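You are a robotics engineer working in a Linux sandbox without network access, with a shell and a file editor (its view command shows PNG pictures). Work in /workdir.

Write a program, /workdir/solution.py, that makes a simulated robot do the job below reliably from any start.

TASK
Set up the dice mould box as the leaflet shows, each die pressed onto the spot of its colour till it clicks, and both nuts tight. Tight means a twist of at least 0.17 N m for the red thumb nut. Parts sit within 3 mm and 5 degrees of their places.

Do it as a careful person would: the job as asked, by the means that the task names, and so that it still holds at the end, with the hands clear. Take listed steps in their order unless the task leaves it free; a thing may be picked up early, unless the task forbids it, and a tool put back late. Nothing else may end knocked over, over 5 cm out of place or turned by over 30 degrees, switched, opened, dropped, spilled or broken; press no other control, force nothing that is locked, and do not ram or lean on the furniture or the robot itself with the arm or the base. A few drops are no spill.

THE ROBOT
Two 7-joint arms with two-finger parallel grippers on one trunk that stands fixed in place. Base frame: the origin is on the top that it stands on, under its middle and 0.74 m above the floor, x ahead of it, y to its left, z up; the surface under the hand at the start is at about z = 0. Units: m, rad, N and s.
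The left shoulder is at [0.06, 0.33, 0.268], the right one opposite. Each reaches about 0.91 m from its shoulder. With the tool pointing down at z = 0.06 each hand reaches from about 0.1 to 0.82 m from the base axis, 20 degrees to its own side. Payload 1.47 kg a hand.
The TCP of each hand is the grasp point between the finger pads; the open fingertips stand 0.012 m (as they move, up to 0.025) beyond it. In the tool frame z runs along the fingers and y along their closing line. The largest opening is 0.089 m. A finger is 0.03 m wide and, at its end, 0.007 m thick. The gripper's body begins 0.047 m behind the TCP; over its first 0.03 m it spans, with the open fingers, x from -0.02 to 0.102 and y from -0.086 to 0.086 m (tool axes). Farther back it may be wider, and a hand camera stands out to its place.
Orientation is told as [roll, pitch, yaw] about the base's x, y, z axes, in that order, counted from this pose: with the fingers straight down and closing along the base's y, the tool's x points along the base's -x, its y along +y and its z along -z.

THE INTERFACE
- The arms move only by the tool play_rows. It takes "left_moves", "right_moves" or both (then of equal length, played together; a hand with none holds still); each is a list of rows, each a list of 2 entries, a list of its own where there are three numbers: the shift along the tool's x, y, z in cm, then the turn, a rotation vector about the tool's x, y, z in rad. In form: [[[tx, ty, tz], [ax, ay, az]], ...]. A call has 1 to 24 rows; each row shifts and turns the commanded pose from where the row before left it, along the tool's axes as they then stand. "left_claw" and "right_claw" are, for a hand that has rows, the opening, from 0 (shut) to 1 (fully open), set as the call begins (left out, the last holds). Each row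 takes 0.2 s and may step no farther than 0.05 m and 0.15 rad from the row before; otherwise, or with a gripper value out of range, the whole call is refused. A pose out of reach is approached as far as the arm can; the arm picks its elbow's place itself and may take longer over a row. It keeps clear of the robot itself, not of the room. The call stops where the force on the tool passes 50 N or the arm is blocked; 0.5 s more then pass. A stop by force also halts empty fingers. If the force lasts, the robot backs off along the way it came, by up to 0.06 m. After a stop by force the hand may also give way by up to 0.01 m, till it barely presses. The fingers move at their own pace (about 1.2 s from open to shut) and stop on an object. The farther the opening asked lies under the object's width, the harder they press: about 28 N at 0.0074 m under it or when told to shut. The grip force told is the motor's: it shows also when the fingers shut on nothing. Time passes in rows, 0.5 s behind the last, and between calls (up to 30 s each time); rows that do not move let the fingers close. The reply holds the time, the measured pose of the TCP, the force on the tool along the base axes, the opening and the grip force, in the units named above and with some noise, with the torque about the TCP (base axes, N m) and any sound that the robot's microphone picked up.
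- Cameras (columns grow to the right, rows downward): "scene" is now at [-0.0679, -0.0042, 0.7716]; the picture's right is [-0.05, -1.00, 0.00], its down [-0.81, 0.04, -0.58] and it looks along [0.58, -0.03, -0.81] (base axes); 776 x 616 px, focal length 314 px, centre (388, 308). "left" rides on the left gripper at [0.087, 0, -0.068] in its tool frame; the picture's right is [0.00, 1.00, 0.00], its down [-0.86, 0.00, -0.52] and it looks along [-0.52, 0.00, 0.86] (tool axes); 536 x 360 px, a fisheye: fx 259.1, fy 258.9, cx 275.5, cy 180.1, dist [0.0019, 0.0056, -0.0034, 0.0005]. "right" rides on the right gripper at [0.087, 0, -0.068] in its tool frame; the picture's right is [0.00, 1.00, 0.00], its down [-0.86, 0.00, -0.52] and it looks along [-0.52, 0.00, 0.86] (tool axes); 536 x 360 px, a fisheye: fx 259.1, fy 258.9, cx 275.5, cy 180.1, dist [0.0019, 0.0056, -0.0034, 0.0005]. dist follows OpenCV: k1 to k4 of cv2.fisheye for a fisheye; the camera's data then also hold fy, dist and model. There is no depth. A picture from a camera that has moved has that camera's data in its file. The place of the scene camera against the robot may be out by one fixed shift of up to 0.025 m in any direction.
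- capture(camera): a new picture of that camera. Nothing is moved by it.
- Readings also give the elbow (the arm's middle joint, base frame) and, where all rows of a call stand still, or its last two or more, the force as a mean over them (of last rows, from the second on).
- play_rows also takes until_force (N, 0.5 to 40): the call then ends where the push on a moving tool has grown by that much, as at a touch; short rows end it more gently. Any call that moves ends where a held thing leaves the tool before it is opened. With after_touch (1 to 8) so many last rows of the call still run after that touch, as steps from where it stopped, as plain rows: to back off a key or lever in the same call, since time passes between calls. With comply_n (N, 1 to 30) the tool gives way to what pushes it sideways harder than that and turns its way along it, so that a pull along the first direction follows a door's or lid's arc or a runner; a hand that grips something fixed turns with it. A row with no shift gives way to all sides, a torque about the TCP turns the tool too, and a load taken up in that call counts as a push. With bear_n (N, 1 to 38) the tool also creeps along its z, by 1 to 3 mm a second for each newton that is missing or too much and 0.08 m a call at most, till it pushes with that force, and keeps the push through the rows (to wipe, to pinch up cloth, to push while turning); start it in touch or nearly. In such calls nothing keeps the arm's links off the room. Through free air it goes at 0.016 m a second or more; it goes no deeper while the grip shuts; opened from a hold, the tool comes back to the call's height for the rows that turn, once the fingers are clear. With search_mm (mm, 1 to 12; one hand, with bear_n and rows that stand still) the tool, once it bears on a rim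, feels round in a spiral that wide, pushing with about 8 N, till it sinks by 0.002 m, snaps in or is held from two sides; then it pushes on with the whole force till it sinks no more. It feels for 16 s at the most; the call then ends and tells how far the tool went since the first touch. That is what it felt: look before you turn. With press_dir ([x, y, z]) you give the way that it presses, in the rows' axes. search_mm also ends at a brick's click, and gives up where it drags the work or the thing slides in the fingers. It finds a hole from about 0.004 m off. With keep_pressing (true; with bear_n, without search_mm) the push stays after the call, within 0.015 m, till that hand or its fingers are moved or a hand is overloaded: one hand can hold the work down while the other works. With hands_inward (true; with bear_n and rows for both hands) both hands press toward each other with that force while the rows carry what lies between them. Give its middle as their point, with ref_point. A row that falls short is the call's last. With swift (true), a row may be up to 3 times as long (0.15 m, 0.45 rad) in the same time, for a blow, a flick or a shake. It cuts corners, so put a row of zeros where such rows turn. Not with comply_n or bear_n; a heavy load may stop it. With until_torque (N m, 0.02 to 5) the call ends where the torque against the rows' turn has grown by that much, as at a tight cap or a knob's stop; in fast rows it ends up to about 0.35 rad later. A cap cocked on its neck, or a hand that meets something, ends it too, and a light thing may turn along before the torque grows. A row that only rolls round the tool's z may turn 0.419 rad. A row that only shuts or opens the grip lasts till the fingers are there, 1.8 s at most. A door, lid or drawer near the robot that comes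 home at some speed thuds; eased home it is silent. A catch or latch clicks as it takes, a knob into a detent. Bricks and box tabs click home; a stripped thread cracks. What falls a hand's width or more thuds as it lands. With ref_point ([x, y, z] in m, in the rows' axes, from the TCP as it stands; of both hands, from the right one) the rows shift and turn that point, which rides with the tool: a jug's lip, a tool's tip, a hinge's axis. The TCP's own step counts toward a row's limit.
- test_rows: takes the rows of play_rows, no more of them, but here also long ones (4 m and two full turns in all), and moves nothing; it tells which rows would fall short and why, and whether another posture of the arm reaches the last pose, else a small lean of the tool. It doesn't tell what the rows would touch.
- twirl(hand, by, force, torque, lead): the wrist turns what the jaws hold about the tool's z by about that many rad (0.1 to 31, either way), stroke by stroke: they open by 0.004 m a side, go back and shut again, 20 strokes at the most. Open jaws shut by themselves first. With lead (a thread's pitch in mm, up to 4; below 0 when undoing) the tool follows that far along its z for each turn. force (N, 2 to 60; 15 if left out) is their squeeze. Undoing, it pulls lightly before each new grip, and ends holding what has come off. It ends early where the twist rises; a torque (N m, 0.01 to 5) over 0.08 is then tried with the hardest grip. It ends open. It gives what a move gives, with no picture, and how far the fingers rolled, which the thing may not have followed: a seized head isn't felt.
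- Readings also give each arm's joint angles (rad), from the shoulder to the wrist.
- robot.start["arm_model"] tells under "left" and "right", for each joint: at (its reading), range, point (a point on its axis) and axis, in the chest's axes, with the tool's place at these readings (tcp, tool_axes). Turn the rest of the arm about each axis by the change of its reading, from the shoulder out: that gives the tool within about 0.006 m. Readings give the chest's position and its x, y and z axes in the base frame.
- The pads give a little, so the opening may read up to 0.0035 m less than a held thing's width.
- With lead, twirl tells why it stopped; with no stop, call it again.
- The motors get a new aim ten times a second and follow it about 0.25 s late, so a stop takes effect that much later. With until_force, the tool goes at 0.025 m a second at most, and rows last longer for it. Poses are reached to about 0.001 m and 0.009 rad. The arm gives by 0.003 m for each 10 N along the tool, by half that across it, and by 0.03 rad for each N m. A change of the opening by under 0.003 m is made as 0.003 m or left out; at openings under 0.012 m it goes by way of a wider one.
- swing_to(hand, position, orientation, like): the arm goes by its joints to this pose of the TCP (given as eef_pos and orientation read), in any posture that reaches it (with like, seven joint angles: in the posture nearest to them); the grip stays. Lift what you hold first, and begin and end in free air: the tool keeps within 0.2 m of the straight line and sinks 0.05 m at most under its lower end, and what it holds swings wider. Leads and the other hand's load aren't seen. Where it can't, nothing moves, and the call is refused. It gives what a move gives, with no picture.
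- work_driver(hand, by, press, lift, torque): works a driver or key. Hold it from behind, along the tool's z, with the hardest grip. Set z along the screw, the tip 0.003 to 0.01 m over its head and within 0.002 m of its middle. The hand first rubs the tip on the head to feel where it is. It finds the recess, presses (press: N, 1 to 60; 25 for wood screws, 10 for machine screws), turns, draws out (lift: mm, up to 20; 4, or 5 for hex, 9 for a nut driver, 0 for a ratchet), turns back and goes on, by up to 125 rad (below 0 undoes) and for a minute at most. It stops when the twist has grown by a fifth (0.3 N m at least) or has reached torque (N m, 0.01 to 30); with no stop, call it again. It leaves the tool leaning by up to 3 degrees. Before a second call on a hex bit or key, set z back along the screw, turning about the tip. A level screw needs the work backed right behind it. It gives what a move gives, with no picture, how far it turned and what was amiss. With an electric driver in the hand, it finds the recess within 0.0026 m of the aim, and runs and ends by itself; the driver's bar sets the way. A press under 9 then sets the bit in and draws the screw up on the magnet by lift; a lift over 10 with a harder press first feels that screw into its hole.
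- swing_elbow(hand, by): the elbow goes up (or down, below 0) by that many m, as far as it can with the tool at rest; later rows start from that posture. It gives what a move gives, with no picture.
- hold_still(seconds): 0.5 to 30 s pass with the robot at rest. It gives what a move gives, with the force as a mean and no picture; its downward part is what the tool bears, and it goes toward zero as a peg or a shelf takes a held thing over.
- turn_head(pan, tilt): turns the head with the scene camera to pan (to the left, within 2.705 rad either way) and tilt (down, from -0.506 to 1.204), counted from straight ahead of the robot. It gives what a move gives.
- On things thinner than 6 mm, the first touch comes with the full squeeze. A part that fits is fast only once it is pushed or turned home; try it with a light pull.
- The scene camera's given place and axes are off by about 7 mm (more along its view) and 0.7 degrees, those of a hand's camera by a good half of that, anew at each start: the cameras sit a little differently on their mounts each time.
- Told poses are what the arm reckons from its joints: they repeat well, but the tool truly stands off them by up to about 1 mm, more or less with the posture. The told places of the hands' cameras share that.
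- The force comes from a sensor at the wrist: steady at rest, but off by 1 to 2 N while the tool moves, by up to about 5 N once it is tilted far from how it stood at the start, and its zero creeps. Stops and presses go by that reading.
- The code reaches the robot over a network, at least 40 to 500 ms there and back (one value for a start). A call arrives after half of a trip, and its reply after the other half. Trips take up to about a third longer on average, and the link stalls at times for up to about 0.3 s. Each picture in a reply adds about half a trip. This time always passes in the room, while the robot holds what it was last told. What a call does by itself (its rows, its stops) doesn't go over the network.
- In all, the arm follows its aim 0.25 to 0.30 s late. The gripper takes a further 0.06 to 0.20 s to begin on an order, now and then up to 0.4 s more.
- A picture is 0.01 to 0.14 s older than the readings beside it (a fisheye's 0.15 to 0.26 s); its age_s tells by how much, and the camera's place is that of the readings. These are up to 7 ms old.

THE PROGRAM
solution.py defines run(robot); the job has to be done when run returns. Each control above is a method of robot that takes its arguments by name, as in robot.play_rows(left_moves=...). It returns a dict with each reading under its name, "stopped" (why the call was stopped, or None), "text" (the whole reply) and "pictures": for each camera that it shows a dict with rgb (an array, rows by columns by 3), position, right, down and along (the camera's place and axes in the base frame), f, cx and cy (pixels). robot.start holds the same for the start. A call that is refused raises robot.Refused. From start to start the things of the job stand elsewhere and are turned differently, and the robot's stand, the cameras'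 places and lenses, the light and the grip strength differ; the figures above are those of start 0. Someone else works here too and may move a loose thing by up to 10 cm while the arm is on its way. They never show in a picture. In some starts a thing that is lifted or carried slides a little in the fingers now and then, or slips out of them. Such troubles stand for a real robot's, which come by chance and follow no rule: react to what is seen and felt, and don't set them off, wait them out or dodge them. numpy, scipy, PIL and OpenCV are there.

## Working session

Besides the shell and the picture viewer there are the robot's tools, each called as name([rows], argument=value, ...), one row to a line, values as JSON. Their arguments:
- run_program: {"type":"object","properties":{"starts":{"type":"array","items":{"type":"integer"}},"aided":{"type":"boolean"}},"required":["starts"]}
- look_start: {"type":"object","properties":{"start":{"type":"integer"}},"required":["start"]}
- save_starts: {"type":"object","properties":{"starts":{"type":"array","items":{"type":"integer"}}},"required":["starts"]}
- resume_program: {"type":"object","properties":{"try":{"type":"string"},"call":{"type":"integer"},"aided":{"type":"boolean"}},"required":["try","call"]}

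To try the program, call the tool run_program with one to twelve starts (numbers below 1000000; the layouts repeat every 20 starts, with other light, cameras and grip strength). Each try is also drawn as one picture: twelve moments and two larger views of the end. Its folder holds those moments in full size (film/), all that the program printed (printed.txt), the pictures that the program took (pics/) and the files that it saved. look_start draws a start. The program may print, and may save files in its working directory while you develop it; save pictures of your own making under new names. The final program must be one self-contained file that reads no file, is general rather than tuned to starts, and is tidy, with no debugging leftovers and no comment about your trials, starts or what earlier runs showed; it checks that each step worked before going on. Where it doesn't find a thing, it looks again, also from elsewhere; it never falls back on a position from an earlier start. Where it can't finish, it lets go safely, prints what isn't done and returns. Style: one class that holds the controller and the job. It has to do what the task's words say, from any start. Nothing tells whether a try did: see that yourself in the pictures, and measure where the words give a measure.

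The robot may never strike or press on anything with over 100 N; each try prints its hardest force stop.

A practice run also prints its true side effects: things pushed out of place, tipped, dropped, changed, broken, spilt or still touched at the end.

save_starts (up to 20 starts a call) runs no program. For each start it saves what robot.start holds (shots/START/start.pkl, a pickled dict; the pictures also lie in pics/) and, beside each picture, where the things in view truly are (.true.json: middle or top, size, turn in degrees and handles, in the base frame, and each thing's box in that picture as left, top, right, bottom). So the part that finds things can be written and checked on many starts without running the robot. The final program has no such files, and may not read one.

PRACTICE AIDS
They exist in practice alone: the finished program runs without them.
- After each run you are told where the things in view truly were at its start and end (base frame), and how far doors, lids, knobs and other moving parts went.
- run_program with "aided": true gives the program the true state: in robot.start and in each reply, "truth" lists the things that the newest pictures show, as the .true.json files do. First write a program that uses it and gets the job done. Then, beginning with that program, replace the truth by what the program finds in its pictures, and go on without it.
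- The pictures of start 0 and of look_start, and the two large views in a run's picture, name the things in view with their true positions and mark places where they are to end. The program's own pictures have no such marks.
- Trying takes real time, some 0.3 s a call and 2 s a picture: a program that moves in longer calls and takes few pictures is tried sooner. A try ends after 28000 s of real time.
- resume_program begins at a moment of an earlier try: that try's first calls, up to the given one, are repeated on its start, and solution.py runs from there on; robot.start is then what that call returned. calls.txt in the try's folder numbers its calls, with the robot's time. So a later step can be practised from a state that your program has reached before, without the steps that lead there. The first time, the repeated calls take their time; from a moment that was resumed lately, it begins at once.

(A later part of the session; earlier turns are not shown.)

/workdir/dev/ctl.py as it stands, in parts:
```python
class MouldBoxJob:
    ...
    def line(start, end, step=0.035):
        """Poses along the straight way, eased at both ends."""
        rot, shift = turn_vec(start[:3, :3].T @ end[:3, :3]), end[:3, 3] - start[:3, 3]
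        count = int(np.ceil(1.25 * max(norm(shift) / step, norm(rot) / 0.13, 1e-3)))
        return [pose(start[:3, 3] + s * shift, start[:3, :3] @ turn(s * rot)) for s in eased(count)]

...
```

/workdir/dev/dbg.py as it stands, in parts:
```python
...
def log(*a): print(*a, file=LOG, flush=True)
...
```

```bash
cd /workdir; cat > tmp/lg.sh <<'E'
# usage: lg.sh run from to   (call numbers)
grep -v 'pic ' /workdir/runs/$1/log.txt | awk -v a=$2 -v b=$3 '$1>=a && $1<=b' | sed 's/play_ //; s/(.* hand): the force on the tool changed.* row.s line[^ ]*/TOUCH/; s/the force on the tool changed by as much as was asked; the commanded pose now.\{0,12\}/TOUCH/; s/stopped in//; s/it sank and bears again, or is held from two sides/SANK/; s/  */ /g' | cut -c1-${4:-150}
E
cat > tmp/ev.sh <<'E'
# usage: ev.sh run [pattern]
grep -v ' \. \|pic \|stock' /workdir/runs/$1/log.txt | grep "${2:-.}" | sed 's/  */ /g' | cut -c1-130
E
sh tmp/ev.sh 015_start5 | head -24; sh tmp/ev.sh 015_start11 'inspect\|load\|!!\|->\|eye\|base' | head -75; sh tmp/ev.sh 015_start18 | head -30
```

```text
 0 0.0 get_ready
 38 61.2 eye left 6 [ 0.5 2.1 -4.3 3.5 -4.6 -1.7 -3.9] [528.1 -32.9 0. ] -14.992206106818294
 52 89.0 eye right 6 [ 2. 0.4 -0.7 -2.6 -6.3 3.8 -1.1] [528.2 -33.3 0. ] -15.146649642365945
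 54 96.3 survey green 
 54 96.3 base True 0.73 [-0.1 0.2 -0. ] 1.0
 54 96.3 fill green
 54 96.3 choose green right False 3.7 [ 614.3 -283.2 26.1] open 34
 56 109.4 inspect green 0.00 [7.5 7. 0.4] truth [-31.5 68.6 -0.7]
 56 109.4 !! fill the green part is not where it was
 56 109.4 free_hands
 58 114.8 survey green
 80 143.9 base True 0.70 [ 0.1 0.1 -0. ] 1.6
 80 143.9 fill green
 80 143.9 choose green right False 3.8 [ 591.7 -213.1 26.4] open 34
 82 152.6 inspect green 0.81 [-0.3 -0.2 0.1] truth [ 0.1 0.6 -0.3]
 82 152.6 choose green right False 3.1 [ 591.3 -213.3 26.3] open 34
 85 158.7 meeting ('2.1', array([ 590. , -324.5, 43.7]), array([ 0. , 0.7, -0.7])) cpu 0.7
 85 158.7 hand_over right 
 87 164.2 load green 1 0.92 seen 0.60 [ 0.4 0.4 -0.1 -25. 18.5 -16.2] truth [-0.6 -0. 0. ]
 90 171.1 load green 2 0.59 seen 0.75 [ -0.4 0.2 0.7 -6.6 -29.3 -4.3] truth [-0.5 -0.2 1.6]
 100 191.7 put_in left green
 102 194.5 base True 0.67 [-0.9 1. -0. ] 3.5
 102 194.5 load green 1 0.70 seen 0.75 [-0.5 -0.2 -0.7 29.5 -0.2 -3.3] truth [ 0.4 -0.1 0.8]
 102 194.5 lower_in left 0.005
 38 54.8 eye left 6 [ -0.3 -2.5 -9.1 0.7 7.5 -14.7 0. ] [ 552.4 -133.7 0. ] -33.974790747982404
 52 79.0 eye right 6 [-1.4 -5.5 -5.4 -5. -1.9 -5.5 0.1] [ 552.9 -134.6 0. ] -34.61915669230387
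 54 85.5 base True 0.57 [ 0.2 0.4 -0. ] 6.9
 56 97.6 inspect green 0.84 [-5.7 1.8 -0.1] truth [-1.8 1.7 -0.3]
 58 98.8 inspect green 0.73 [-1.4 0.1 0.2] truth [-0.5 1.6 -0.6]
 63 108.0 load green 1 0.47 seen 0.30 [ 0.2 0.7 0.1 1.2 -2.5 -32. ] truth [1.2 1.4 0.5]
 67 115.5 load green 2 0.53 seen 0.61 [-0.5 0.6 0.3 2. 12.6 35.9] truth [ 1. -0.3 0.6]
 85 149.7 inspect green 0.78 [ 1.8 -1.9 0.7] truth [-1.4 1. 0.3]
 90 159.0 base True 0.67 [-0.7 -1.3 -0. ] -9.3
 90 159.0 load green 1 0.64 seen 0.74 [ -0.9 0.6 1.9 1.5 -16.3 0.5] truth [-0.4 0.5 2.2]
 98 169.3 lower_in -> True
 106 177.9 press -> True
 111 183.2 inspect yellow 0.77 [-2.5 -3.2 0.4] truth [-1.4 0.8 -1. ]
 117 195.4 load yellow 1 0.81 seen 0.69 [ 0.4 0.2 0.1 -23.6 -38.4 6.8] truth [-0.9 -0.3 -1.1]
 120 201.3 load yellow 2 0.67 seen 0.81 [-0.2 0.3 0.2 -5.6 -8.6 3.1] truth [-0.9 -0.4 -0.5]
 134 226.6 base True 0.77 [ 0.5 1.2 -0. ] 10.4
 134 226.6 load yellow 1 0.51 seen 0.47 [ 0.4 0.2 -0.2 1.8 36.8 -5.4] truth [-1.3 0.2 -0.7]
 139 242.0 lower_in -> True
 147 250.6 press -> True
 154 264.0 inspect orange 0.72 [-0.5 -2. 0.9] truth [-3. 1.4 -1.5]
 159 274.5 load orange 1 0.66 seen 0.28 [ -1.3 0.3 -0.1 2. -18.5 -13.6] truth [0.1 1. 0.5]
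 163 282.0 load orange 2 0.46 seen 0.58 [-1. 0.2 1.1 9.5 -1.3 29.5] truth [0.2 0.3 0.6]
 171 295.4 base True 0.72 [-2.4 0.8 -0. ] -0.1
 171 295.4 load orange 1 0.80 seen 0.86 [ -1.3 0.5 0.8 0.6 52.7 -17.7] truth [1.1 0.4 1.3]
 176 310.8 lower_in -> True
 183 318.4 press -> True
 190 331.8 inspect red 0.53 [-0.1 3. -0.7] truth [-1.4 -1. -1.6]
 195 342.8 load red 1 0.61 seen 0.76 [ -0.8 0.3 -0.3 6.1 -43.3 16.9] truth [-1.4 0. -1.5]
 198 346.2 load red 2 0.58 seen 0.86 [ 0.8 0.1 0.2 10.2 3.7 10.4] truth [-1.4 -1. -1.2]
 208 370.9 base True 0.72 [-2.7 1.3 -0. ] 10.7
 208 370.9 load red 1 0.68 seen 0.72 [ -0.2 1.6 1.3 -40.2 -15.4 -64.5] truth [ 0.3 -0.2 -0.6]
 214 377.8 lower_in -> True
 224 388.6 press -> True
 230 400.0 inspect purple 0.78 [-2.2 -1.9 -0.7] truth 
 236 413.4 load purple 1 0.67 seen 0.60 [ 0.1 0.5 1.2 14.7 4.6 -17.3] truth 
 240 421.1 load purple 2 0.52 seen 0.75 [ 0.2 0.1 -0.9 14. 27.7 -3.7] truth 
 251 441.7 base True 0.34 [-1.8 0.5 -0. ] 24.5
 251 441.7 load purple 1 0.58 seen 0.65 [ 0.4 0.1 1.1 -13.2 -19.7 17.3] truth 
 253 446.0 lower_in -> True
 261 454.6 press -> True
 269 470.3 inspect blue 0.57 [-0.3 3. -0.9] truth [-1.5 0.6 0.6]
 272 475.1 !! fill the fingers met something
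 296 503.4 base True 0.66 [ 0.6 1. -0. ] -35.0
 298 510.1 inspect blue 0.62 [ 2.6 0.3 -0.7] truth [-1.5 0.4 0.6]
 309 529.8 inspect blue 0.73 [ 0. -0.6 -0.3] truth [-1.1 0.1 0.5]
 314 541.3 load blue 1 0.80 seen 0.59 [ 0.7 0.2 0.3 -6.7 3.4 1. ] truth [-1.5 -1.5 -1. ]
 317 545.4 load blue 2 0.45 seen 0.76 [ -0.1 0.4 0.4 -9.8 -12.2 0.8] truth [-1.5 -1.6 -0.3]
 332 576.2 base True 0.72 [ 0.4 -1.3 -0. ] 11.6
 332 576.2 load blue 1 0.57 seen 0.70 [ 0.4 0.4 0.6 -21.5 27. 1.7] truth [-0.6 1.2 -0.5]
 340 601.7 lower_in -> True
 353 615.7 press -> False
 358 623.2 feel_top -> -0.00039971877488585716
 371 637.8 press -> False
 372 638.8 !! put_in the blue part is not home
 372 638.8 !! fill the blue part is not home
 397 670.4 base True 0.60 [-3. -0.4 -0. ] -14.5
 415 699.7 base True 0.59 [ 0.1 -0.3 -0. ] -0.0
 415 699.7 !! fill no blue part is in reach
 437 730.5 base True 0.55 [ 1.2 -0.1 -0. ] -0.7
 455 759.0 base True 0.58 [ 0.2 -0.1 -0. ] -1.4
 455 759.0 !! fill no blue part is in reach
 478 791.3 base True 0.75 [-0.2 0.4 -0. ] -0.6
 497 822.8 base True 0.80 [ 0.1 0. -0. ] -0.1
 497 822.8 !! fill no blue part is in reach
 0 0.0 get_ready
 38 55.6 eye left 6 [ -0.1 -2.7 -1.7 -9.8 12.4 -10.8 -2.7] [479.1 205.4 0. ] 158.0679702932873
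 51 79.3 eye right 6 [ 4. -1.4 0.7 -10.8 -14. 13. 0.5] [480.2 205.8 0. ] 156.6031615303976
 53 86.9 survey green 
 53 86.9 base True 0.53 [ 0.3 0.1 -0. ] 6.7
 53 86.9 fill green
 53 86.9 choose green right False 9.4 [ 85.6 214.6 29.6] open 34
 54 102.7 !! fill play_rows was refused: row 1 steps farther than a row can; nothing moved
 54 102.7 free_hands
 55 107.2 survey green
 77 133.6 base True 0.46 [-1.5 -1.5 -0. ] 17.2
 77 133.6 fill green
 77 133.6 choose green right False 25.2 [ 84.8 217.5 29.8] open 34
 78 144.8 !! fill stopped in row 23 (left hand): the arm was blocked (arm near the other arm); the commanded pose is now the measu
 78 144.8 free_hands
 80 150.7 survey green
 103 178.2 base True 0.46 [ 0.5 0.3 -0. ] 2.0
 103 178.2 fill green
 103 178.2 choose green right False 24.8 [ 89.5 217.4 29.8] open 37
 105 193.8 !! fill play_rows was refused: row 1 steps farther than a row can; nothing moved
 105 193.8 free_hands
 107 202.7 survey green
 129 228.3 base True 0.43 [-0.8 0.3 -0. ] -0.5
 129 228.3 fill green
 129 228.3 choose green right False 26.2 [ 89.9 217.2 29.8] open 37
 131 243.4 !! fill play_rows was refused: row 1 steps farther than a row can; nothing moved
 131 243.4 free_hands
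 133 252.5 survey green
 155 278.6 base True 0.46 [-0.8 -0.4 -0. ] -3.5
 155 278.6 fill green
```

```bash
cd /workdir/dev; wc -l *.py; cat geo.py vis.py
```

```text
  248 ctl.py
   82 dbg.py
  118 geo.py
  394 job.py
  163 parts.py
  250 see.py
  219 vis.py
 1474 total
"""Sets up the dice mould box: seven dice, four posts, four walls, the clamp frame and two nuts.

Everything is found with the hand cameras, which are first calibrated on the base's coloured spots.
Parts that lie on their side are stood up by passing them from one hand to the other.
"""
import itertools
from types import SimpleNamespace as Bag

import cv2
import numpy as np
from scipy.spatial import ConvexHull
from scipy.spatial.transform import Rotation

MM = 1e-3
AHEAD, LEFT, UP = np.eye(3)
DOWN = np.diag([-1.0, 1.0, -1.0])
HANDS = ("left", "right")
OTHER = {"left": "right", "right": "left"}
SIDE = {"left": 1, "right": -1}
FULL_OPEN = 0.089
WRIST = 0.247
MOST_SETBACKS = 30


# ---------------------------------------------------------------------- geometry

def turn(vec):
    """Rotation matrix of a rotation vector."""
    return cv2.Rodrigues(np.array(vec, float))[0]


def turn_vec(rot):
    return Rotation.from_matrix(rot).as_rotvec()


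def pose(pos=(0, 0, 0), rot=None):
    out = np.eye(4)
    out[:3, 3] = pos
    if rot is not None:
        out[:3, :3] = rot
    return out


def flat_pose(x, y, yaw, z=0.0):
    return pose((x, y, z), turn(UP * yaw))


def tool_down(pos, yaw):
    return pose(pos, turn(UP * yaw) @ DOWN)


def raised(at, by):
    return pose(UP * by) @ at


def backed(tool, by):
    return tool @ pose(-UP * by)


def turned_about(point, rot):
    return pose(point - rot @ point, rot)


def inv(at):
    return pose(-at[:3, :3].T @ at[:3, 3], at[:3, :3].T)


def carry(at, points):
    return np.asarray(points, float) @ at[:3, :3].T + at[:3, 3]


def apart(a, b):
    """Distance and angle between two poses."""
    return norm(a[:3, 3] - b[:3, 3]), norm(turn_vec(a[:3, :3].T @ b[:3, :3]))


def wrap(angle):
    return (angle + np.pi) % (2 * np.pi) - np.pi


def heading(vec):
    return np.arctan2(vec[1], vec[0])


def norm(vec):
    return np.linalg.norm(vec, axis=-1)


def unit(vec):
    return vec / max(norm(vec), 1e-9)


def eased(count):
    share = np.arange(1, count + 1) / count
    return 0.5 * share + 0.5 * share ** 2 * (3 - 2 * share)


def ring(radius, z, count=24, phase=0.0):
    a = phase + 2 * np.pi * np.arange(count) / count
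    return np.c_[radius * np.cos(a), radius * np.sin(a), np.full(count, z)]


def grid(xs, ys, zs):
    return np.array(list(itertools.product(xs, ys, zs)), float)


def box(x0, x1, y0, y1, z0, z1):
    return grid((x0, x1), (y0, y1), (z0, z1))


def box_gap(boxes, points):
    """Least distance from some boxes to some points, up to 0.04 m; below zero inside a box."""
    low, high = boxes[:, 0::2], boxes[:, 1::2]
    points = points[((points > low.min(0) - 0.04) & (points < high.max(0) + 0.04)).all(1)][:, None]
    out = np.maximum(low - points, points - high)
    return (norm(out.clip(0)) + out.max(-1).clip(None, 0)).min(initial=0.04)


# ---------------------------------------------------------------------- pictures

# Hue range in degrees of each colour, and the saturation or else the chroma that it has at least.
COLOURS = {
    "red": (-12, 10, 0.52, 0.3), "orange": (11, 30, 0.6, 0.36), "yellow": (36, 62, 0.6, 0.38),
    "green": (85, 158, 0.33, 0.2), "teal": (163, 205, 0.26, 0.16), "blue": (207, 243, 0.33, 0.2),
    "purple": (247, 295, 0.22, 0.2), "pink": (-50, -5, 0.2, 0.2), "table": (28, 56, 0.21, 1.0),
}
WOOD = np.array([1.12, 1.0, 0.75])
CELL = 5 * MM
MAP_X, MAP_Y = np.arange(-0.15, 0.95, CELL), np.arange(-0.8, 0.85, CELL)


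def project(cam, points):
    q = (np.asarray(points, float) - cam.pose[:3, 3]) @ cam.pose[:3, :3]
    r = np.maximum(np.hypot(q[..., 0], q[..., 1]), 1e-9)
    angle = np.arctan2(r, q[..., 2])
    scale = angle * np.polyval(np.r_[cam.dist[::-1], 1], np.minimum(angle * angle, 2)) / r
    return q[..., :2] * scale[..., None] * cam.focal + cam.centre


def sample(image, pixels):
    pixels = np.atleast_2d(pixels).astype(np.float32)
    if pixels.ndim == 2:
        return sample(image, pixels[None])[0]
    return cv2.remap(image, pixels[..., 0], pixels[..., 1], cv2.INTER_LINEAR)


def colour_mask(cam, colour):
    """Pixels of a colour (1.0 or 0.0), worked out once a picture."""
    if colour not in cam.masks:
        hue, sat, val = np.moveaxis(cam.hsv, -1, 0)
        if colour == "black":
            mask = val < 0.21
        elif colour == "white":
            mask = (sat < 0.17) & (val > 0.3)
        elif colour == "glass":
            red, green, blue = np.moveaxis(cv2.blur(cam.rgb, (3, 3)), -1, 0)
            mask = (green > 1.05 * red) & (blue > 0.95 * red) & (blue < 1.35 * green) & (val > 0.17)
        else:
            low, high, least, chroma = COLOURS[colour]
            mask = ((hue - low) % 360 <= high - low) & ((sat > least) | (sat * val > chroma)) & (val > 0.1)
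            if colour == "pink":
                mask &= (sat < 0.62) | (hue < 345)
            elif colour == "table":
                mask &= sat < 0.52
        cam.masks[colour] = mask.astype(np.float32)
    return cam.masks[colour]


def paint(image, pixels, patches):
    for patch in patches:
        cv2.fillConvexPoly(image, cv2.convexHull(np.round(pixels[patch] * 8).astype(np.int32)), 1.0, shift=3)
    return image


def hiding(cam, things, margin=2):
    """The picture with some (shape, pose) pairs blanked out."""
    hidden = np.zeros_like(cam.clear)
    for shape, at in things:
        paint(hidden, project(cam, carry(at, shape.cloud)), shape.patches)
    hidden = cv2.dilate(hidden, np.ones((2 * margin + 1,) * 2, np.uint8))
    return Bag(**{**vars(cam), "clear": cam.clear * (1 - hidden)})


def slide(cam, shape, at, reach):
    """Slides a silhouette to where it covers its colour best; gives the score and the shift in space."""
    points = carry(at, shape.cloud)
    pixels = project(cam, points)
    corner = np.floor(pixels.min(0)) - 5
    size = (np.ceil(pixels.max(0)) + 6 - corner).astype(int)
    inside = paint(np.zeros(size[::-1], np.float32), pixels - corner, shape.patches)
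    band = cv2.dilate(inside, np.ones((7, 7), np.uint8)) - inside
    template = inside / max(inside.sum(), 1) - band / max(band.sum(), 1)
    move = np.float32([[1, 0, reach - corner[0]], [0, 1, reach - corner[1]]])
    window = cv2.warpAffine((colour_mask(cam, shape.colour) - 0.5) * cam.clear, move, size + 2 * reach)
    _, score, _, best = cv2.minMaxLoc(cv2.matchTemplate(window, template, cv2.TM_CCORR))
    probe = project(cam, points.mean(0) + [[0, 0, 0], [MM, 0, 0], [0, MM, 0]])
    return score, np.r_[np.linalg.lstsq((probe[1:] - probe[0]).T, np.array(best) - reach)[0] * MM, 0]


def outline(cam, points, shape):
    """Samples on the silhouette of a union of convex pieces, as (from, to, share) on its edges."""
    view = points - cam.pose[:3, 3]
    axis = unit(view.mean(0))
    side = unit(np.cross(cam.pose[:3, 1], axis))
    flat = view @ np.c_[side, np.cross(axis, side)] / np.maximum(view @ axis, 0.01)[:, None] * cam.focal[0]
    hulls = [p[cv2.convexHull(flat[p].astype(np.float32), returnPoints=False)[:, 0]] for p in shape.pieces]
    found = []
    for k, hull in enumerate(hulls):
        after = np.roll(hull, -1)
        ends = np.r_[0, np.cumsum(norm(flat[after] - flat[hull]))]
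        along = np.arange(0.5, min(ends[-1] / 2, 600)) * max(2, ends[-1] / 600)
        along = along[along < ends[-1]]
        edge = np.searchsorted(ends, along, side="right") - 1
        share = (along - ends[edge]) / np.diff(ends)[edge]
        a, b = hull[edge], after[edge]
        step = flat[b] - flat[a]
        at = flat[a] + share[:, None] * step + 1.5 * np.c_[step[:, 1], -step[:, 0]] / norm(step)[:, None]
        free = np.ones(len(at), bool)
        for other in hulls[:k] + hulls[k + 1:]:
            e = flat[np.roll(other, -1)] - flat[other]
            d = at[:, None] - flat[other]
            free &= ~(e[:, 0] * d[..., 1] - e[:, 1] * d[..., 0] > 0).all(1)
        found.append(np.c_[a, b, share][free])
    found = np.vstack(found)
    return found[:, 0].astype(int), found[:, 1].astype(int), found[:, 2:]


def find_edges(cam, mask, at, normal, reach):
    """How far along each normal the picture steps from the part to its background."""
    t = np.arange(-reach - 3, reach + 3.01, 0.5)
    line = at[:, None] + t[:, None] * normal[:, None]
    total = np.cumsum(sample(mask, line), 1)
    drop = (2 * total[:, 6:-6] - total[:, 1:-11] - total[:, 11:-1]) / 5
    best = np.argmax(drop - 0.25 * abs(t[6:-6]) / reach, 1)
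    rows = np.arange(len(at))
    rgb = sample(cam.rgb, line)[rows[:, None], best[:, None] + np.arange(2, 12)]
    inner, outer = rgb[:, :2].mean(1), rgb[:, -2:].mean(1)
    gap = inner - outer
    blend = np.einsum("ijk,ik->ij", rgb[:, 2:-2] - outer[:, None], gap) / (norm(gap)[:, None] ** 2 + 1e-6)
    return t[best + 4] - 0.25 + 0.5 * blend.clip(0, 1).sum(1), (drop[rows, best] > 0.55) & (norm(gap) > 0.06)


def match(cam, shape, at, reach):
    """Pairs a shape's silhouette with edges of the picture."""
    a, b, share = outline(cam, carry(at, shape.points), shape)
    along = shape.points[b] - shape.points[a]
    place = shape.points[a] + share * along
    pixels = project(cam, carry(at, place))
    step = project(cam, carry(at, place + 1e-3 * along)) - pixels
    normal = np.c_[step[:, 1], -step[:, 0]] / np.maximum(norm(step), 1e-12)[:, None]
    offset, good = find_edges(cam, colour_mask(cam, shape.colour), pixels, normal, reach)
    visible = sample(cam.clear, pixels) > 0.99
    good &= visible
    return Bag(place=place[good], normal=normal[good], edge=(pixels + offset[:, None] * normal)[good],
               visible=int(visible.sum()), count=len(place))


def misfit(cam, at, pairs):
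    return np.sum((project(cam, carry(at, pairs.place)) - pairs.edge) * pairs.normal, 1)


def settle(residual, x, spread, scale, rounds=2):
    """Robust least squares with a Gaussian prior about zero."""
    for _ in range(rounds):
        r = residual(x)
        jac = np.array([(residual(x + 1e-6 * e) - r) / 1e-6 for e in np.eye(len(x))]).T
        weight = 1 / (1 + (r / scale) ** 2) ** 2 / scale ** 2
        normal = jac.T @ (jac * weight[:, None]) + np.diag(spread ** -2.0)
        x = x - np.linalg.solve(normal, jac.T @ (weight * r) + x / spread ** 2)
    return x


def fit(cams, shapes, guess, spread, axes=None, reaches=(6, 3, 2)):
    """Fits a pose to silhouettes. spread: how far it may shift along (mm) and turn about (rad) the axes.

    The score is the share of the visible outline that agrees with the pictures."""
    axes = guess if axes is None else axes
    spread = np.maximum(np.array(spread, float) * [MM, MM, MM, 1, 1, 1], 1e-6)
    views = list(itertools.product(cams, shapes))

    def place(x):
        return axes @ pose(x[:3], turn(x[3:])) @ inv(axes) @ guess

    def residual(x):
        at = place(x)
        return np.concatenate([misfit(cam, at, p) for (cam, _), p in zip(views, pairs)])

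    x = np.zeros(6)
    for reach in reaches:
        pairs = [match(cam, shape, place(x), reach) for cam, shape in views]
        x = settle(residual, x, spread, reach / 3)
    visible, count = sum(p.visible for p in pairs), sum(p.count for p in pairs)
    agree = np.exp(-(residual(x) / 0.9) ** 2).sum()
    return Bag(x=x, pose=place(x), pairs=pairs, agree=agree, seen=visible / max(count, 1),
               score=agree / max(visible, 0.35 * count, 1))


def evidence(cams, colour, z):
    """Map of how surely the level z is filled by a colour, by the vote of all pictures that show it."""
    yes, against, votes = 0, 0, 0
    for cam in cams:
        if z not in cam.levels:
            points = np.stack(np.broadcast_arrays(MAP_X[:, None], MAP_Y, z), -1)
            cam.levels[z] = project(cam, points).astype(np.float32), norm(points - cam.pose[:3, 3]).astype(np.float32)
        pixels, distance = cam.levels[z]
        mask = colour_mask(cam, colour)
        layers = np.dstack([mask, (1 - mask) * (0.4 + 0.6 * colour_mask(cam, "table"))]) * cam.clear[..., None]
        hit, miss = np.moveaxis(sample(layers, pixels), -1, 0)
        yes, against, votes = yes + hit / distance ** 3, against + miss / distance ** 3, votes + hit
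    return yes / (yes + against + 1e-3) * np.minimum(votes / 1.6, 1) ** 2


def find_pattern(level, probes, yaws, count=1):
    """Best places on the table for probes (colour, weight, points); level(colour, z) gives the maps."""
    pad = 70
    best, best_yaw = np.full((len(MAP_X), len(MAP_Y)), -9.0), np.zeros((len(MAP_X), len(MAP_Y)))
    layers = [(colour, round(z / 0.006) * 0.006) for colour, _, points in probes for z in points[:, 2]]
    maps = {layer: np.pad(level(*layer), pad) for layer in set(layers)}
    weights = [weight / len(points) for _, weight, points in probes for _ in points]
    points = np.vstack([points for _, _, points in probes])
    for yaw in yaws:
        cells = np.round(points @ turn(UP * yaw).T / CELL).astype(int)[:, :2] + pad
        total = np.zeros(best.shape, np.float32)
        for layer, weight, (i, j) in zip(layers, weights, cells):
            total += weight * maps[layer][i:i + len(MAP_X), j:j + len(MAP_Y)]
        best_yaw[total > best] = yaw
        best = np.maximum(best, total)
    found = []
    for _ in range(count):
        i, j = np.unravel_index(best.argmax(), best.shape)
        found.append(Bag(score=best[i, j], pose=flat_pose(MAP_X[i], MAP_Y[j], best_yaw[i, j])))
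        ends = carry(found[-1].pose, np.outer((-0.7, 0.7), AHEAD) * points[:, 0].max())
        ends = np.round((ends[:, :2] - [MAP_X[0], MAP_Y[0]]) / CELL).astype(int)[:, ::-1].tolist()
        cv2.line(best, *ends, -9, 7)
    return found
```

```bash
cd /workdir/dev; cat parts.py dbg.py mk.sh
```

```text
# ---------------------------------------------------------------------- the parts (sizes in mm)

def solid(colour, *pieces, step=5):
    """A shape made of convex pieces given by their corners, with a cloud of points on its skin."""
    skins, hulls = [], [ConvexHull(piece, qhull_options="QJ") for piece in pieces]
    for piece, hull in zip(pieces, hulls):
        skin = []
        for a, b, c in piece[hull.simplices]:
            n = int(2 * max(norm(a - b), norm(b - c), norm(c - a)) / step) + 1
            shares = np.argwhere(np.add.outer(np.arange(n + 1), np.arange(n + 1)) <= n) / n
            skin.append(a + shares @ [b - a, c - a])
        skin = np.vstack(skin)
        skin = skin[np.argsort(-norm((skin - piece.mean(0)) / (np.ptp(piece, axis=0) + 0.1)))]
        skins.append(skin[np.unique(np.round(skin / step), axis=0, return_index=True)[1]])
    skins = [np.vstack(pair) for pair in zip(pieces, skins)]

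    def ranges(groups):
        ends = np.cumsum([0] + [len(group) for group in groups])
        return [np.arange(a, b) for a, b in zip(ends[:-1], ends[1:])]

    return Bag(colour=colour, points=np.vstack(pieces) * MM, pieces=ranges(pieces),
               cloud=np.vstack(skins) * MM, patches=ranges(skins), faces=[hull.equations for hull in hulls])


def finger_tip(opening):
    """How far the fingertips stand beyond the TCP."""
    return 25.4 * MM - 13.4 * MM * (opening / FULL_OPEN) ** 3


def gripper_boxes(opening):
    """The hand as boxes (x0, x1, y0, y1, z0, z1) in the tool's axes; the first four are the fingers."""
    half, tip = opening / 2 / MM, finger_tip(opening) / MM
    sides = [(-16, 16, half, half + 7, tip - 42, tip), (-8.5, 8.5, half, half + 12.5, tip - 42, tip - 11),
             (-17, 17, half, half + 20, tip - 54, tip - 40), (-17, 17, 0, max(half + 29, 50), -60, tip - 54)]
    sides = [b for x0, x1, y0, y1, *z in sides for b in ((x0, x1, y0, y1, *z), (x0, x1, -y1, -y0, *z))]
    body = [(-24, 24, -56, 56, -62, -44), (-39, 39, -56, 56, -150, -58), (30, 113, -17, 17, -115, -64),
            (-61, -30, -15, 15, -136, -82), (-48, 48, -48, 48, -290, -150)]
    return np.array(sides + body) * MM


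def resting(shape, rot, period, look=None, spread=(5, 5, 0.3, 0, 0, 0.3), floor=0.0):
    """A way of lying on the table: its pose over the origin, the outline to look for and how firm it is."""
    points = shape.points @ rot.T
    middle = (points.min(0) + points.max(0)) / 2
    return Bag(pose=pose([-middle[0], -middle[1], floor - points[:, 2].min()], rot), look=look or shape, spread=spread,
               yaws=np.arange(0, period, min(0.26, CELL / norm(shape.points[:, :2]).max())))


def make_part(shape, spins, ends, width, tips, turns, rests, pinches, entry, offsets=((0, 0),)):
    """spins, ends: its symmetries. width, tips, turns, offsets: its grips from above when upright.

    pinches: (point, closing line, width, extra cost) for other poses. entry: how deep it goes into its seat."""
    middle = (shape.points.min(0) + shape.points.max(0)) / 2 * UP
    flips = [np.eye(4), turned_about(middle, turn(AHEAD * np.pi))][:ends]
    grips = [tool_down([x * MM, y * MM, tips * MM + finger_tip(width * MM)], np.radians(yaw))
             for x, y in offsets for yaw in turns]
    return Bag(shape=shape, middle=middle, flips=flips, spins=[flat_pose(0, 0, 2 * np.pi * k / spins) for k in range(spins)],
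               width=width * MM, grips=grips, rests=rests, entry=entry * MM,
               pinches=[(np.array(p) * MM, across, w * MM, cost) for p, across, w, cost in pinches])


def make_die(colour, fold, height, rings, pinch, width):
    """A die on its foot. rings: (radius, share of the height, phase in degrees) of the head's corners."""
    head = [ring(r, 14.5 + share * height, fold, np.radians(phase)) for r, share, phase in rings]
    head = np.vstack(head + [[[0, 0, 14.5], [0, 0, 14.5 + height]]])
    shape = solid(colour, head, np.vstack([ring(8.7, 0), ring(8.7, 9), ring(2.9, 14, 8)]),
                  np.vstack([ring(2.9, 14, 8), ring(2.9, 17.5, 8)]))
    rests = []
    for roll in np.arange(6) * np.pi / 3 / fold:
        corners = head[head[:, 2] > 15] @ turn(UP * roll).T
        rim = 9 if (corners[:, 0] < 8.7).all() else 0
        pitch = np.pi / 2 - np.arctan2(corners[:, 0] - 8.7, corners[:, 2] - rim).max()
        rests.append(resting(shape, turn(LEFT * pitch) @ turn(UP * roll), 2 * np.pi, spread=(5, 5, 0.4, 0.15, 0.03, 0.3)))
    rests = [rests, [resting(shape, np.eye(3), 2 * np.pi / fold)]]
    flat_top = rings[-1][1] == 1
    if flat_top:
        rests.append([resting(shape, turn(AHEAD * np.pi), 2 * np.pi / fold)])
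    waist = 14.5 + (height if flat_top else height / 2)
    turns = pinch + 90 + np.arange(0, 360, 180 / fold if fold % 2 else 360 / fold)
    pinches = [((0, 0, -1), None, 17.6, 0), ((0, 0, 9), None, 19, 7), ((0, 0, waist + 4), None, 21, 7)]
    return make_part(shape, 24, 1, width, waist - 7.5, turns, rests, pinches, 5)


def make_wall(length):
    half = length / 2
    shape = solid("glass", box(-half, half, -2, 2, 0, 50))
    top = solid("glass", box(-half, half, -2, 2, 9, 50))
    rests = [[resting(shape, np.eye(3), np.pi, top, (5, 5, 1, 0, 0, 0.1), 5 * MM)],
             [resting(shape, turn(AHEAD * np.pi / 2), np.pi)]]
    pinches = [((x, 0, 25), UP, 50, 0) for x in (-39, 39)] + [((0, 0, 25), UP, 50, 7), ((0, 0, 25), LEFT, 4, 7)]
    return make_part(shape, 2, 2, 4, 35, (0, 180), rests, pinches, 50)


def make_post():
    shape = solid("black", box(-9.9, 9.9, -9.9, 9.9, 0, 56.6))
    rests = [[resting(shape, np.eye(3), np.pi / 2)], [resting(shape, turn(LEFT * np.pi / 2), np.pi)]]
    pinches = [((0, 0, z), across, 20.2, cost) for across in (AHEAD, LEFT)
               for z, cost in ((2, 0.3), (14, 0), (42.6, 0), (54.6, 0.3), (28.3, 7))]
    return make_part(shape, 4, 2, 20.2, 38, (0, 90, 180, 270), rests, pinches, 7)


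def make_frame():
    ends = [np.vstack([box(s * 67, s * 86, -56, 56, 0, 10), box(s * 86, s * 116, -11, 11, 0, 10)]) for s in (1, -1)]
    shape = solid("teal", box(-86, 86, 37.5, 56, 0, 10), box(-86, 86, -56, -37.5, 0, 10), *ends, step=8)
    bars = [(0, 46.75), (0, -46.75)]
    return make_part(shape, 2, 2, 18.2, 1.5, (0, 180), [[resting(shape, np.eye(3), np.pi)]],
                     [((x, y, 5), across, w, 3) for x, y in bars for across, w in ((LEFT, 18.2), (UP, 10))], 24, bars)


def make_nut():
    shape = solid("red", np.vstack([ring(12.6, 0), ring(12.6, 12.5)]))
    rests = [[resting(shape, np.eye(3), 0.1)], [resting(shape, turn(LEFT * np.pi / 2), np.pi)]]
    return make_part(shape, 12, 2, 25.2, 2.5, range(0, 360, 30), rests, [((0, 0, 6.25), None, 25.2, 0)], 8)


TEN_SIDED = (5, 23.0, [(11.4, 0.447, 0), (11.4, 0.553, 36)], 18, 21.7)
PARTS = {
    "frame": make_frame(), "long wall": make_wall(138), "short wall": make_wall(78),
    "post": make_post(), "nut": make_nut(),
    "red": make_die("red", 3, 16.7, [(11.6, 1, 0)], 0, 17.3),
    "orange": make_die("orange", 3, 27.4, [(12.85, 1 / 3, 0), (12.85, 2 / 3, 60)], 30, 22.6),
    "yellow": make_die("yellow", 4, 24.0, [(11.9, 0.5, 0)], 45, 17.0),
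    "green": make_die("green", *TEN_SIDED),
    "pink": make_die("pink", *TEN_SIDED),
    "blue": make_die("blue", 3, 23.0, [(7.66, 0.127, 0), (10.83, 1 / 3, 37.8), (10.83, 1 / 3, -37.8),
                                       (10.83, 2 / 3, 22.2), (10.83, 2 / 3, 97.8), (7.66, 0.873, 60)], 30, 21.5),
    "purple": make_die("purple", 5, 25.0, [(11.0, 0.276, 0), (11.0, 0.724, 36)], 18, 21.3),
}

# The mould base, in its own axes from the middle of its underside.
BASE_TOP = 14.1
SPOTS = {"green": (48, 18), "yellow": (16, 18), "orange": (-16, 18), "red": (-48, 18),
         "purple": (34, -16), "blue": (0, -16), "pink": (-34, -16)}
SPOT_SHAPES = {colour: solid(colour, ring(13, BASE_TOP, 32) + [x, y, 0]) for colour, (x, y) in SPOTS.items()}
PLATE = solid("white", box(-120, 120, -65, 65, 0, BASE_TOP - 0.2), step=8)
RODS = solid("white", *[box(x - 3, x + 3, -3, 3, BASE_TOP, 88) for x in (-104, 104)])
RACK = solid("white", box(-135, 135, -45, 45, 0, 14), step=8)
THREAD_PITCH = 1.0
THREAD_LENGTH = 6.0
NUT_TORQUE = 0.23

# The leaflet on its stand, from the middle of its lower edge, facing along x.
SHEET = np.array([[-0.5, 0, 0.866], [0, 1, 0]])
LEAFLET = solid("white", *[np.vstack([box(a, a + 99, b, b + 105, 0, 0)[::2, :2] @ SHEET + [d, 0, 0] for d in (0, -4)])
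                           for a in (0, 99, 198) for b in (-210, -105, 0, 105)], step=12)
STAND = solid("white", np.vstack([box(-200, 0, -210, 210, 0, 1), box(-150, -148, -210, 210, 256, 257)]), step=20)

# The leaflet's steps; each seat is (part, x, y, z, yaw in degrees) on the base.
STEPS = [
    [(colour, *SPOTS[colour], BASE_TOP, 0) for colour in ("green", "yellow", "orange", "red")],
    [(colour, *SPOTS[colour], BASE_TOP, 0) for colour in ("purple", "blue", "pink")],
    [("post", x, y, 7.3, 0) for x in (75, -75) for y in (45, -45)],
    [("long wall", 0, y, 14, 0) for y in (45, -45)],
    [("short wall", x, 0, 14, 90) for x in (75, -75)],
    [("frame", 0, 0, 64, 0)],
    [("nut", x, 0, 80, 0) for x in (104, -104)],
]

# Where each hand looks at the table from: distance and bearing from its shoulder, height and tilt.
STATIONS = [(0.42, 18, 0.32, 20), (0.5, -15, 0.32, 0), (0.44, -30, 0.32, 20), (0.3, -45, 0.33, 0), (0.32, 40, 0.33, 0)]
MORE_STATIONS = [(0.55, 12, 0.32, -10), (0.6, -20, 0.32, -15), (0.5, -42, 0.32, -10), (0.3, -10, 0.34, -15), (0.25, 35, 0.34, -15)]




import pickle, sys, time, traceback
np.set_printoptions(precision=1, suppress=True, linewidth=200)
LOG = open("log.txt", "w")
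SAVE = True
MOST_SETBACKS = 5
def log(*a): print(*a, file=LOG, flush=True)
def xyz(T): return (T[:3, 3] * 1e3)
Plain = MouldBoxJob
class MouldBoxJob(Plain):
    depth = 0; ncall = 0; npic = 0
    def t(s): return "%4d %6.1f" % (s.ncall, s.now["time_s"]) + "  " * s.depth
    def call(s, control, **k):
        stop = Plain.call(s, control, **k); s.ncall += 1
        h = k.get("hand") or ("left" if "left_moves" in k else "right")
        o = {a: v for a, v in k.items() if not a.endswith(("_moves", "position", "orientation", "like", "hand"))}
        log(s.t(), ".", control[:5], h[0], len(k.get(h + "_moves", ())), " ".join("%s=%.2g" % (a[-5:], v) for a, v in o.items()), xyz(s.tool(h)), "F", s.force(h), "w%.1f" % (s.width(h) * 1e3),
            stop[:110], s.now.get("heard", ""), s.now.get("fingers rolled", ""))
        return stop
    def look(s, hand):
        raw = {}
        robot = s.robot
        def capture(camera):
            raw.update(robot.capture(camera=camera)); return raw
        s.robot = Bag(capture=capture)
        try: cam = Plain.look(s, hand)
        finally: s.robot = robot
        s.ncall += 1; s.npic += 1; cam.n = s.npic
        if SAVE:
            d = dict(raw["pictures"][hand]); d["rgb"] = cv2.imencode(".webp", d["rgb"], [cv2.IMWRITE_WEBP_QUALITY, 101])[1]
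            now = {k: v for k, v in s.now.items() if k not in ("pictures", "text")}
            def plain(t): return Bag(**{k: v for k, v in vars(t).items() if k != "rests"}, ri=next((i for i, r in enumerate(PARTS[t.kind].rests) if r is t.rests), None))
            state = dict(arms=s.arms, steps=s.steps, base=s.base, leaflet=s.leaflet, rack=s.rack, loose=[plain(t) for t in s.loose])
            with open("views%d.pkl" % (s.npic // 60), "ab") as f: pickle.dump((s.npic, hand, d, now, state, raw.get("truth")), f)
        s.truth = raw.get("truth")
        log(s.t(), "pic", s.npic, hand)
        return cam
    def true_in(s, kind, near):
        T = [np.array(t["centre"]) for t in getattr(s, "truth", None) or () if all(w in t["name"] for w in kind.split()) and "centre" in t]
        return (min(T, key=lambda p: norm(p - near)) - near) * 1e3 if T else ""
    def take_stock(s, cams):
        r = Plain.take_stock(s, cams)
        log(s.t(), "stock", " | ".join("%s %s %.2f z%.1f" % (t.kind, (carry(t.pose, PARTS[t.kind].middle) * 1e3).round().astype(int), t.score, t.pose[2, 2]) for t in s.loose)); return r
    def inspect(s, hand, thing):
        p = carry(thing.pose, PARTS[thing.kind].middle)
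        try: Plain.inspect(s, hand, thing)
        finally:
            q = carry(thing.pose, PARTS[thing.kind].middle); log(s.t(), "inspect", thing.kind, "%.2f" % thing.score, (q - p) * 1e3, "truth", s.true_in(thing.kind, q))
    def refit_load(s, hand, cams):
        f = Plain.refit_load(s, hand, cams); l = s.arms[hand].load
        log(s.t(), "load", l.kind, len(cams), "%.2f seen %.2f" % (f.score, f.seen), f.x * 1e3, "truth", s.true_in(l.kind, carry(s.tool(hand) @ l.hold, PARTS[l.kind].middle))); return f
    def refit_base(s, cams, spread=2.0):
        b = s.base; r = Plain.refit_base(s, cams, spread)
        log(s.t(), "base", r, "%.2f" % LAST[0].score, xyz(s.base) - xyz(b), "%.1f" % (wrap(heading(s.base[:3, 0]) - heading(b[:3, 0])) * 1e3)); return r
    def calibrate(s, hand):
        r = Plain.calibrate(s, hand); log(s.t(), "eye", hand, len(r), s.arms[hand].eye * 1e3, xyz(s.base), np.degrees(heading(s.base[:3, 0]))); return r
    def choose(s, *a):
        w = Plain.choose(s, *a); log(s.t(), "choose", w.kind, w.hand, w.ready, "%.1f" % w.cost, xyz(w.tool), "open %.0f" % (w.opening * 1e3)); return w
    def plan_meeting(s, giver):
        t = time.process_time(); m = Plain.plan_meeting(s, giver); log(s.t(), "meeting", m and ("%.1f" % m.cost, xyz(m.offer), m.offer[:3, 2]), "cpu %.1f" % (time.process_time() - t)); return m
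def traced(name):
    def method(s, *a, **k):
        log(s.t(), name, *[x if isinstance(x, (str, int, float)) else getattr(x, "kind", "") for x in a]); s.depth += 1
        try:
            r = getattr(Plain, name)(s, *a, **k)
            if r is not None: log(s.t(), name, "->", r)
            return r
        except RuntimeError as e:
            log(s.t(), "!!", name, e); raise
        finally: s.depth -= 1
    setattr(MouldBoxJob, name, method)
for name in "fill put_in hand_over set_down survey lower_in press feel_top turn_nut free_hands get_ready".split(): traced(name)
LAST = [None]; plain_fit = fit
def fit(*a, **k):
    LAST[0] = plain_fit(*a, **k); return LAST[0]
def run(robot):
    job = MouldBoxJob(robot)
    try: job.work()
    except Exception:
        log(traceback.format_exc()); print(traceback.format_exc()[-600:])
    print("t=%.0f calls=%d pics=%d cpu=%.0f" % (job.now["time_s"], job.ncall, job.npic, time.process_time()))
#!/bin/sh
# usage: mk.sh [debug files...]
cd /workdir/dev; cat geo.py vis.py parts.py ctl.py see.py job.py "$@" > /workdir/solution.py; python -m py_compile /workdir/solution.py && wc -l /workdir/solution.py
```

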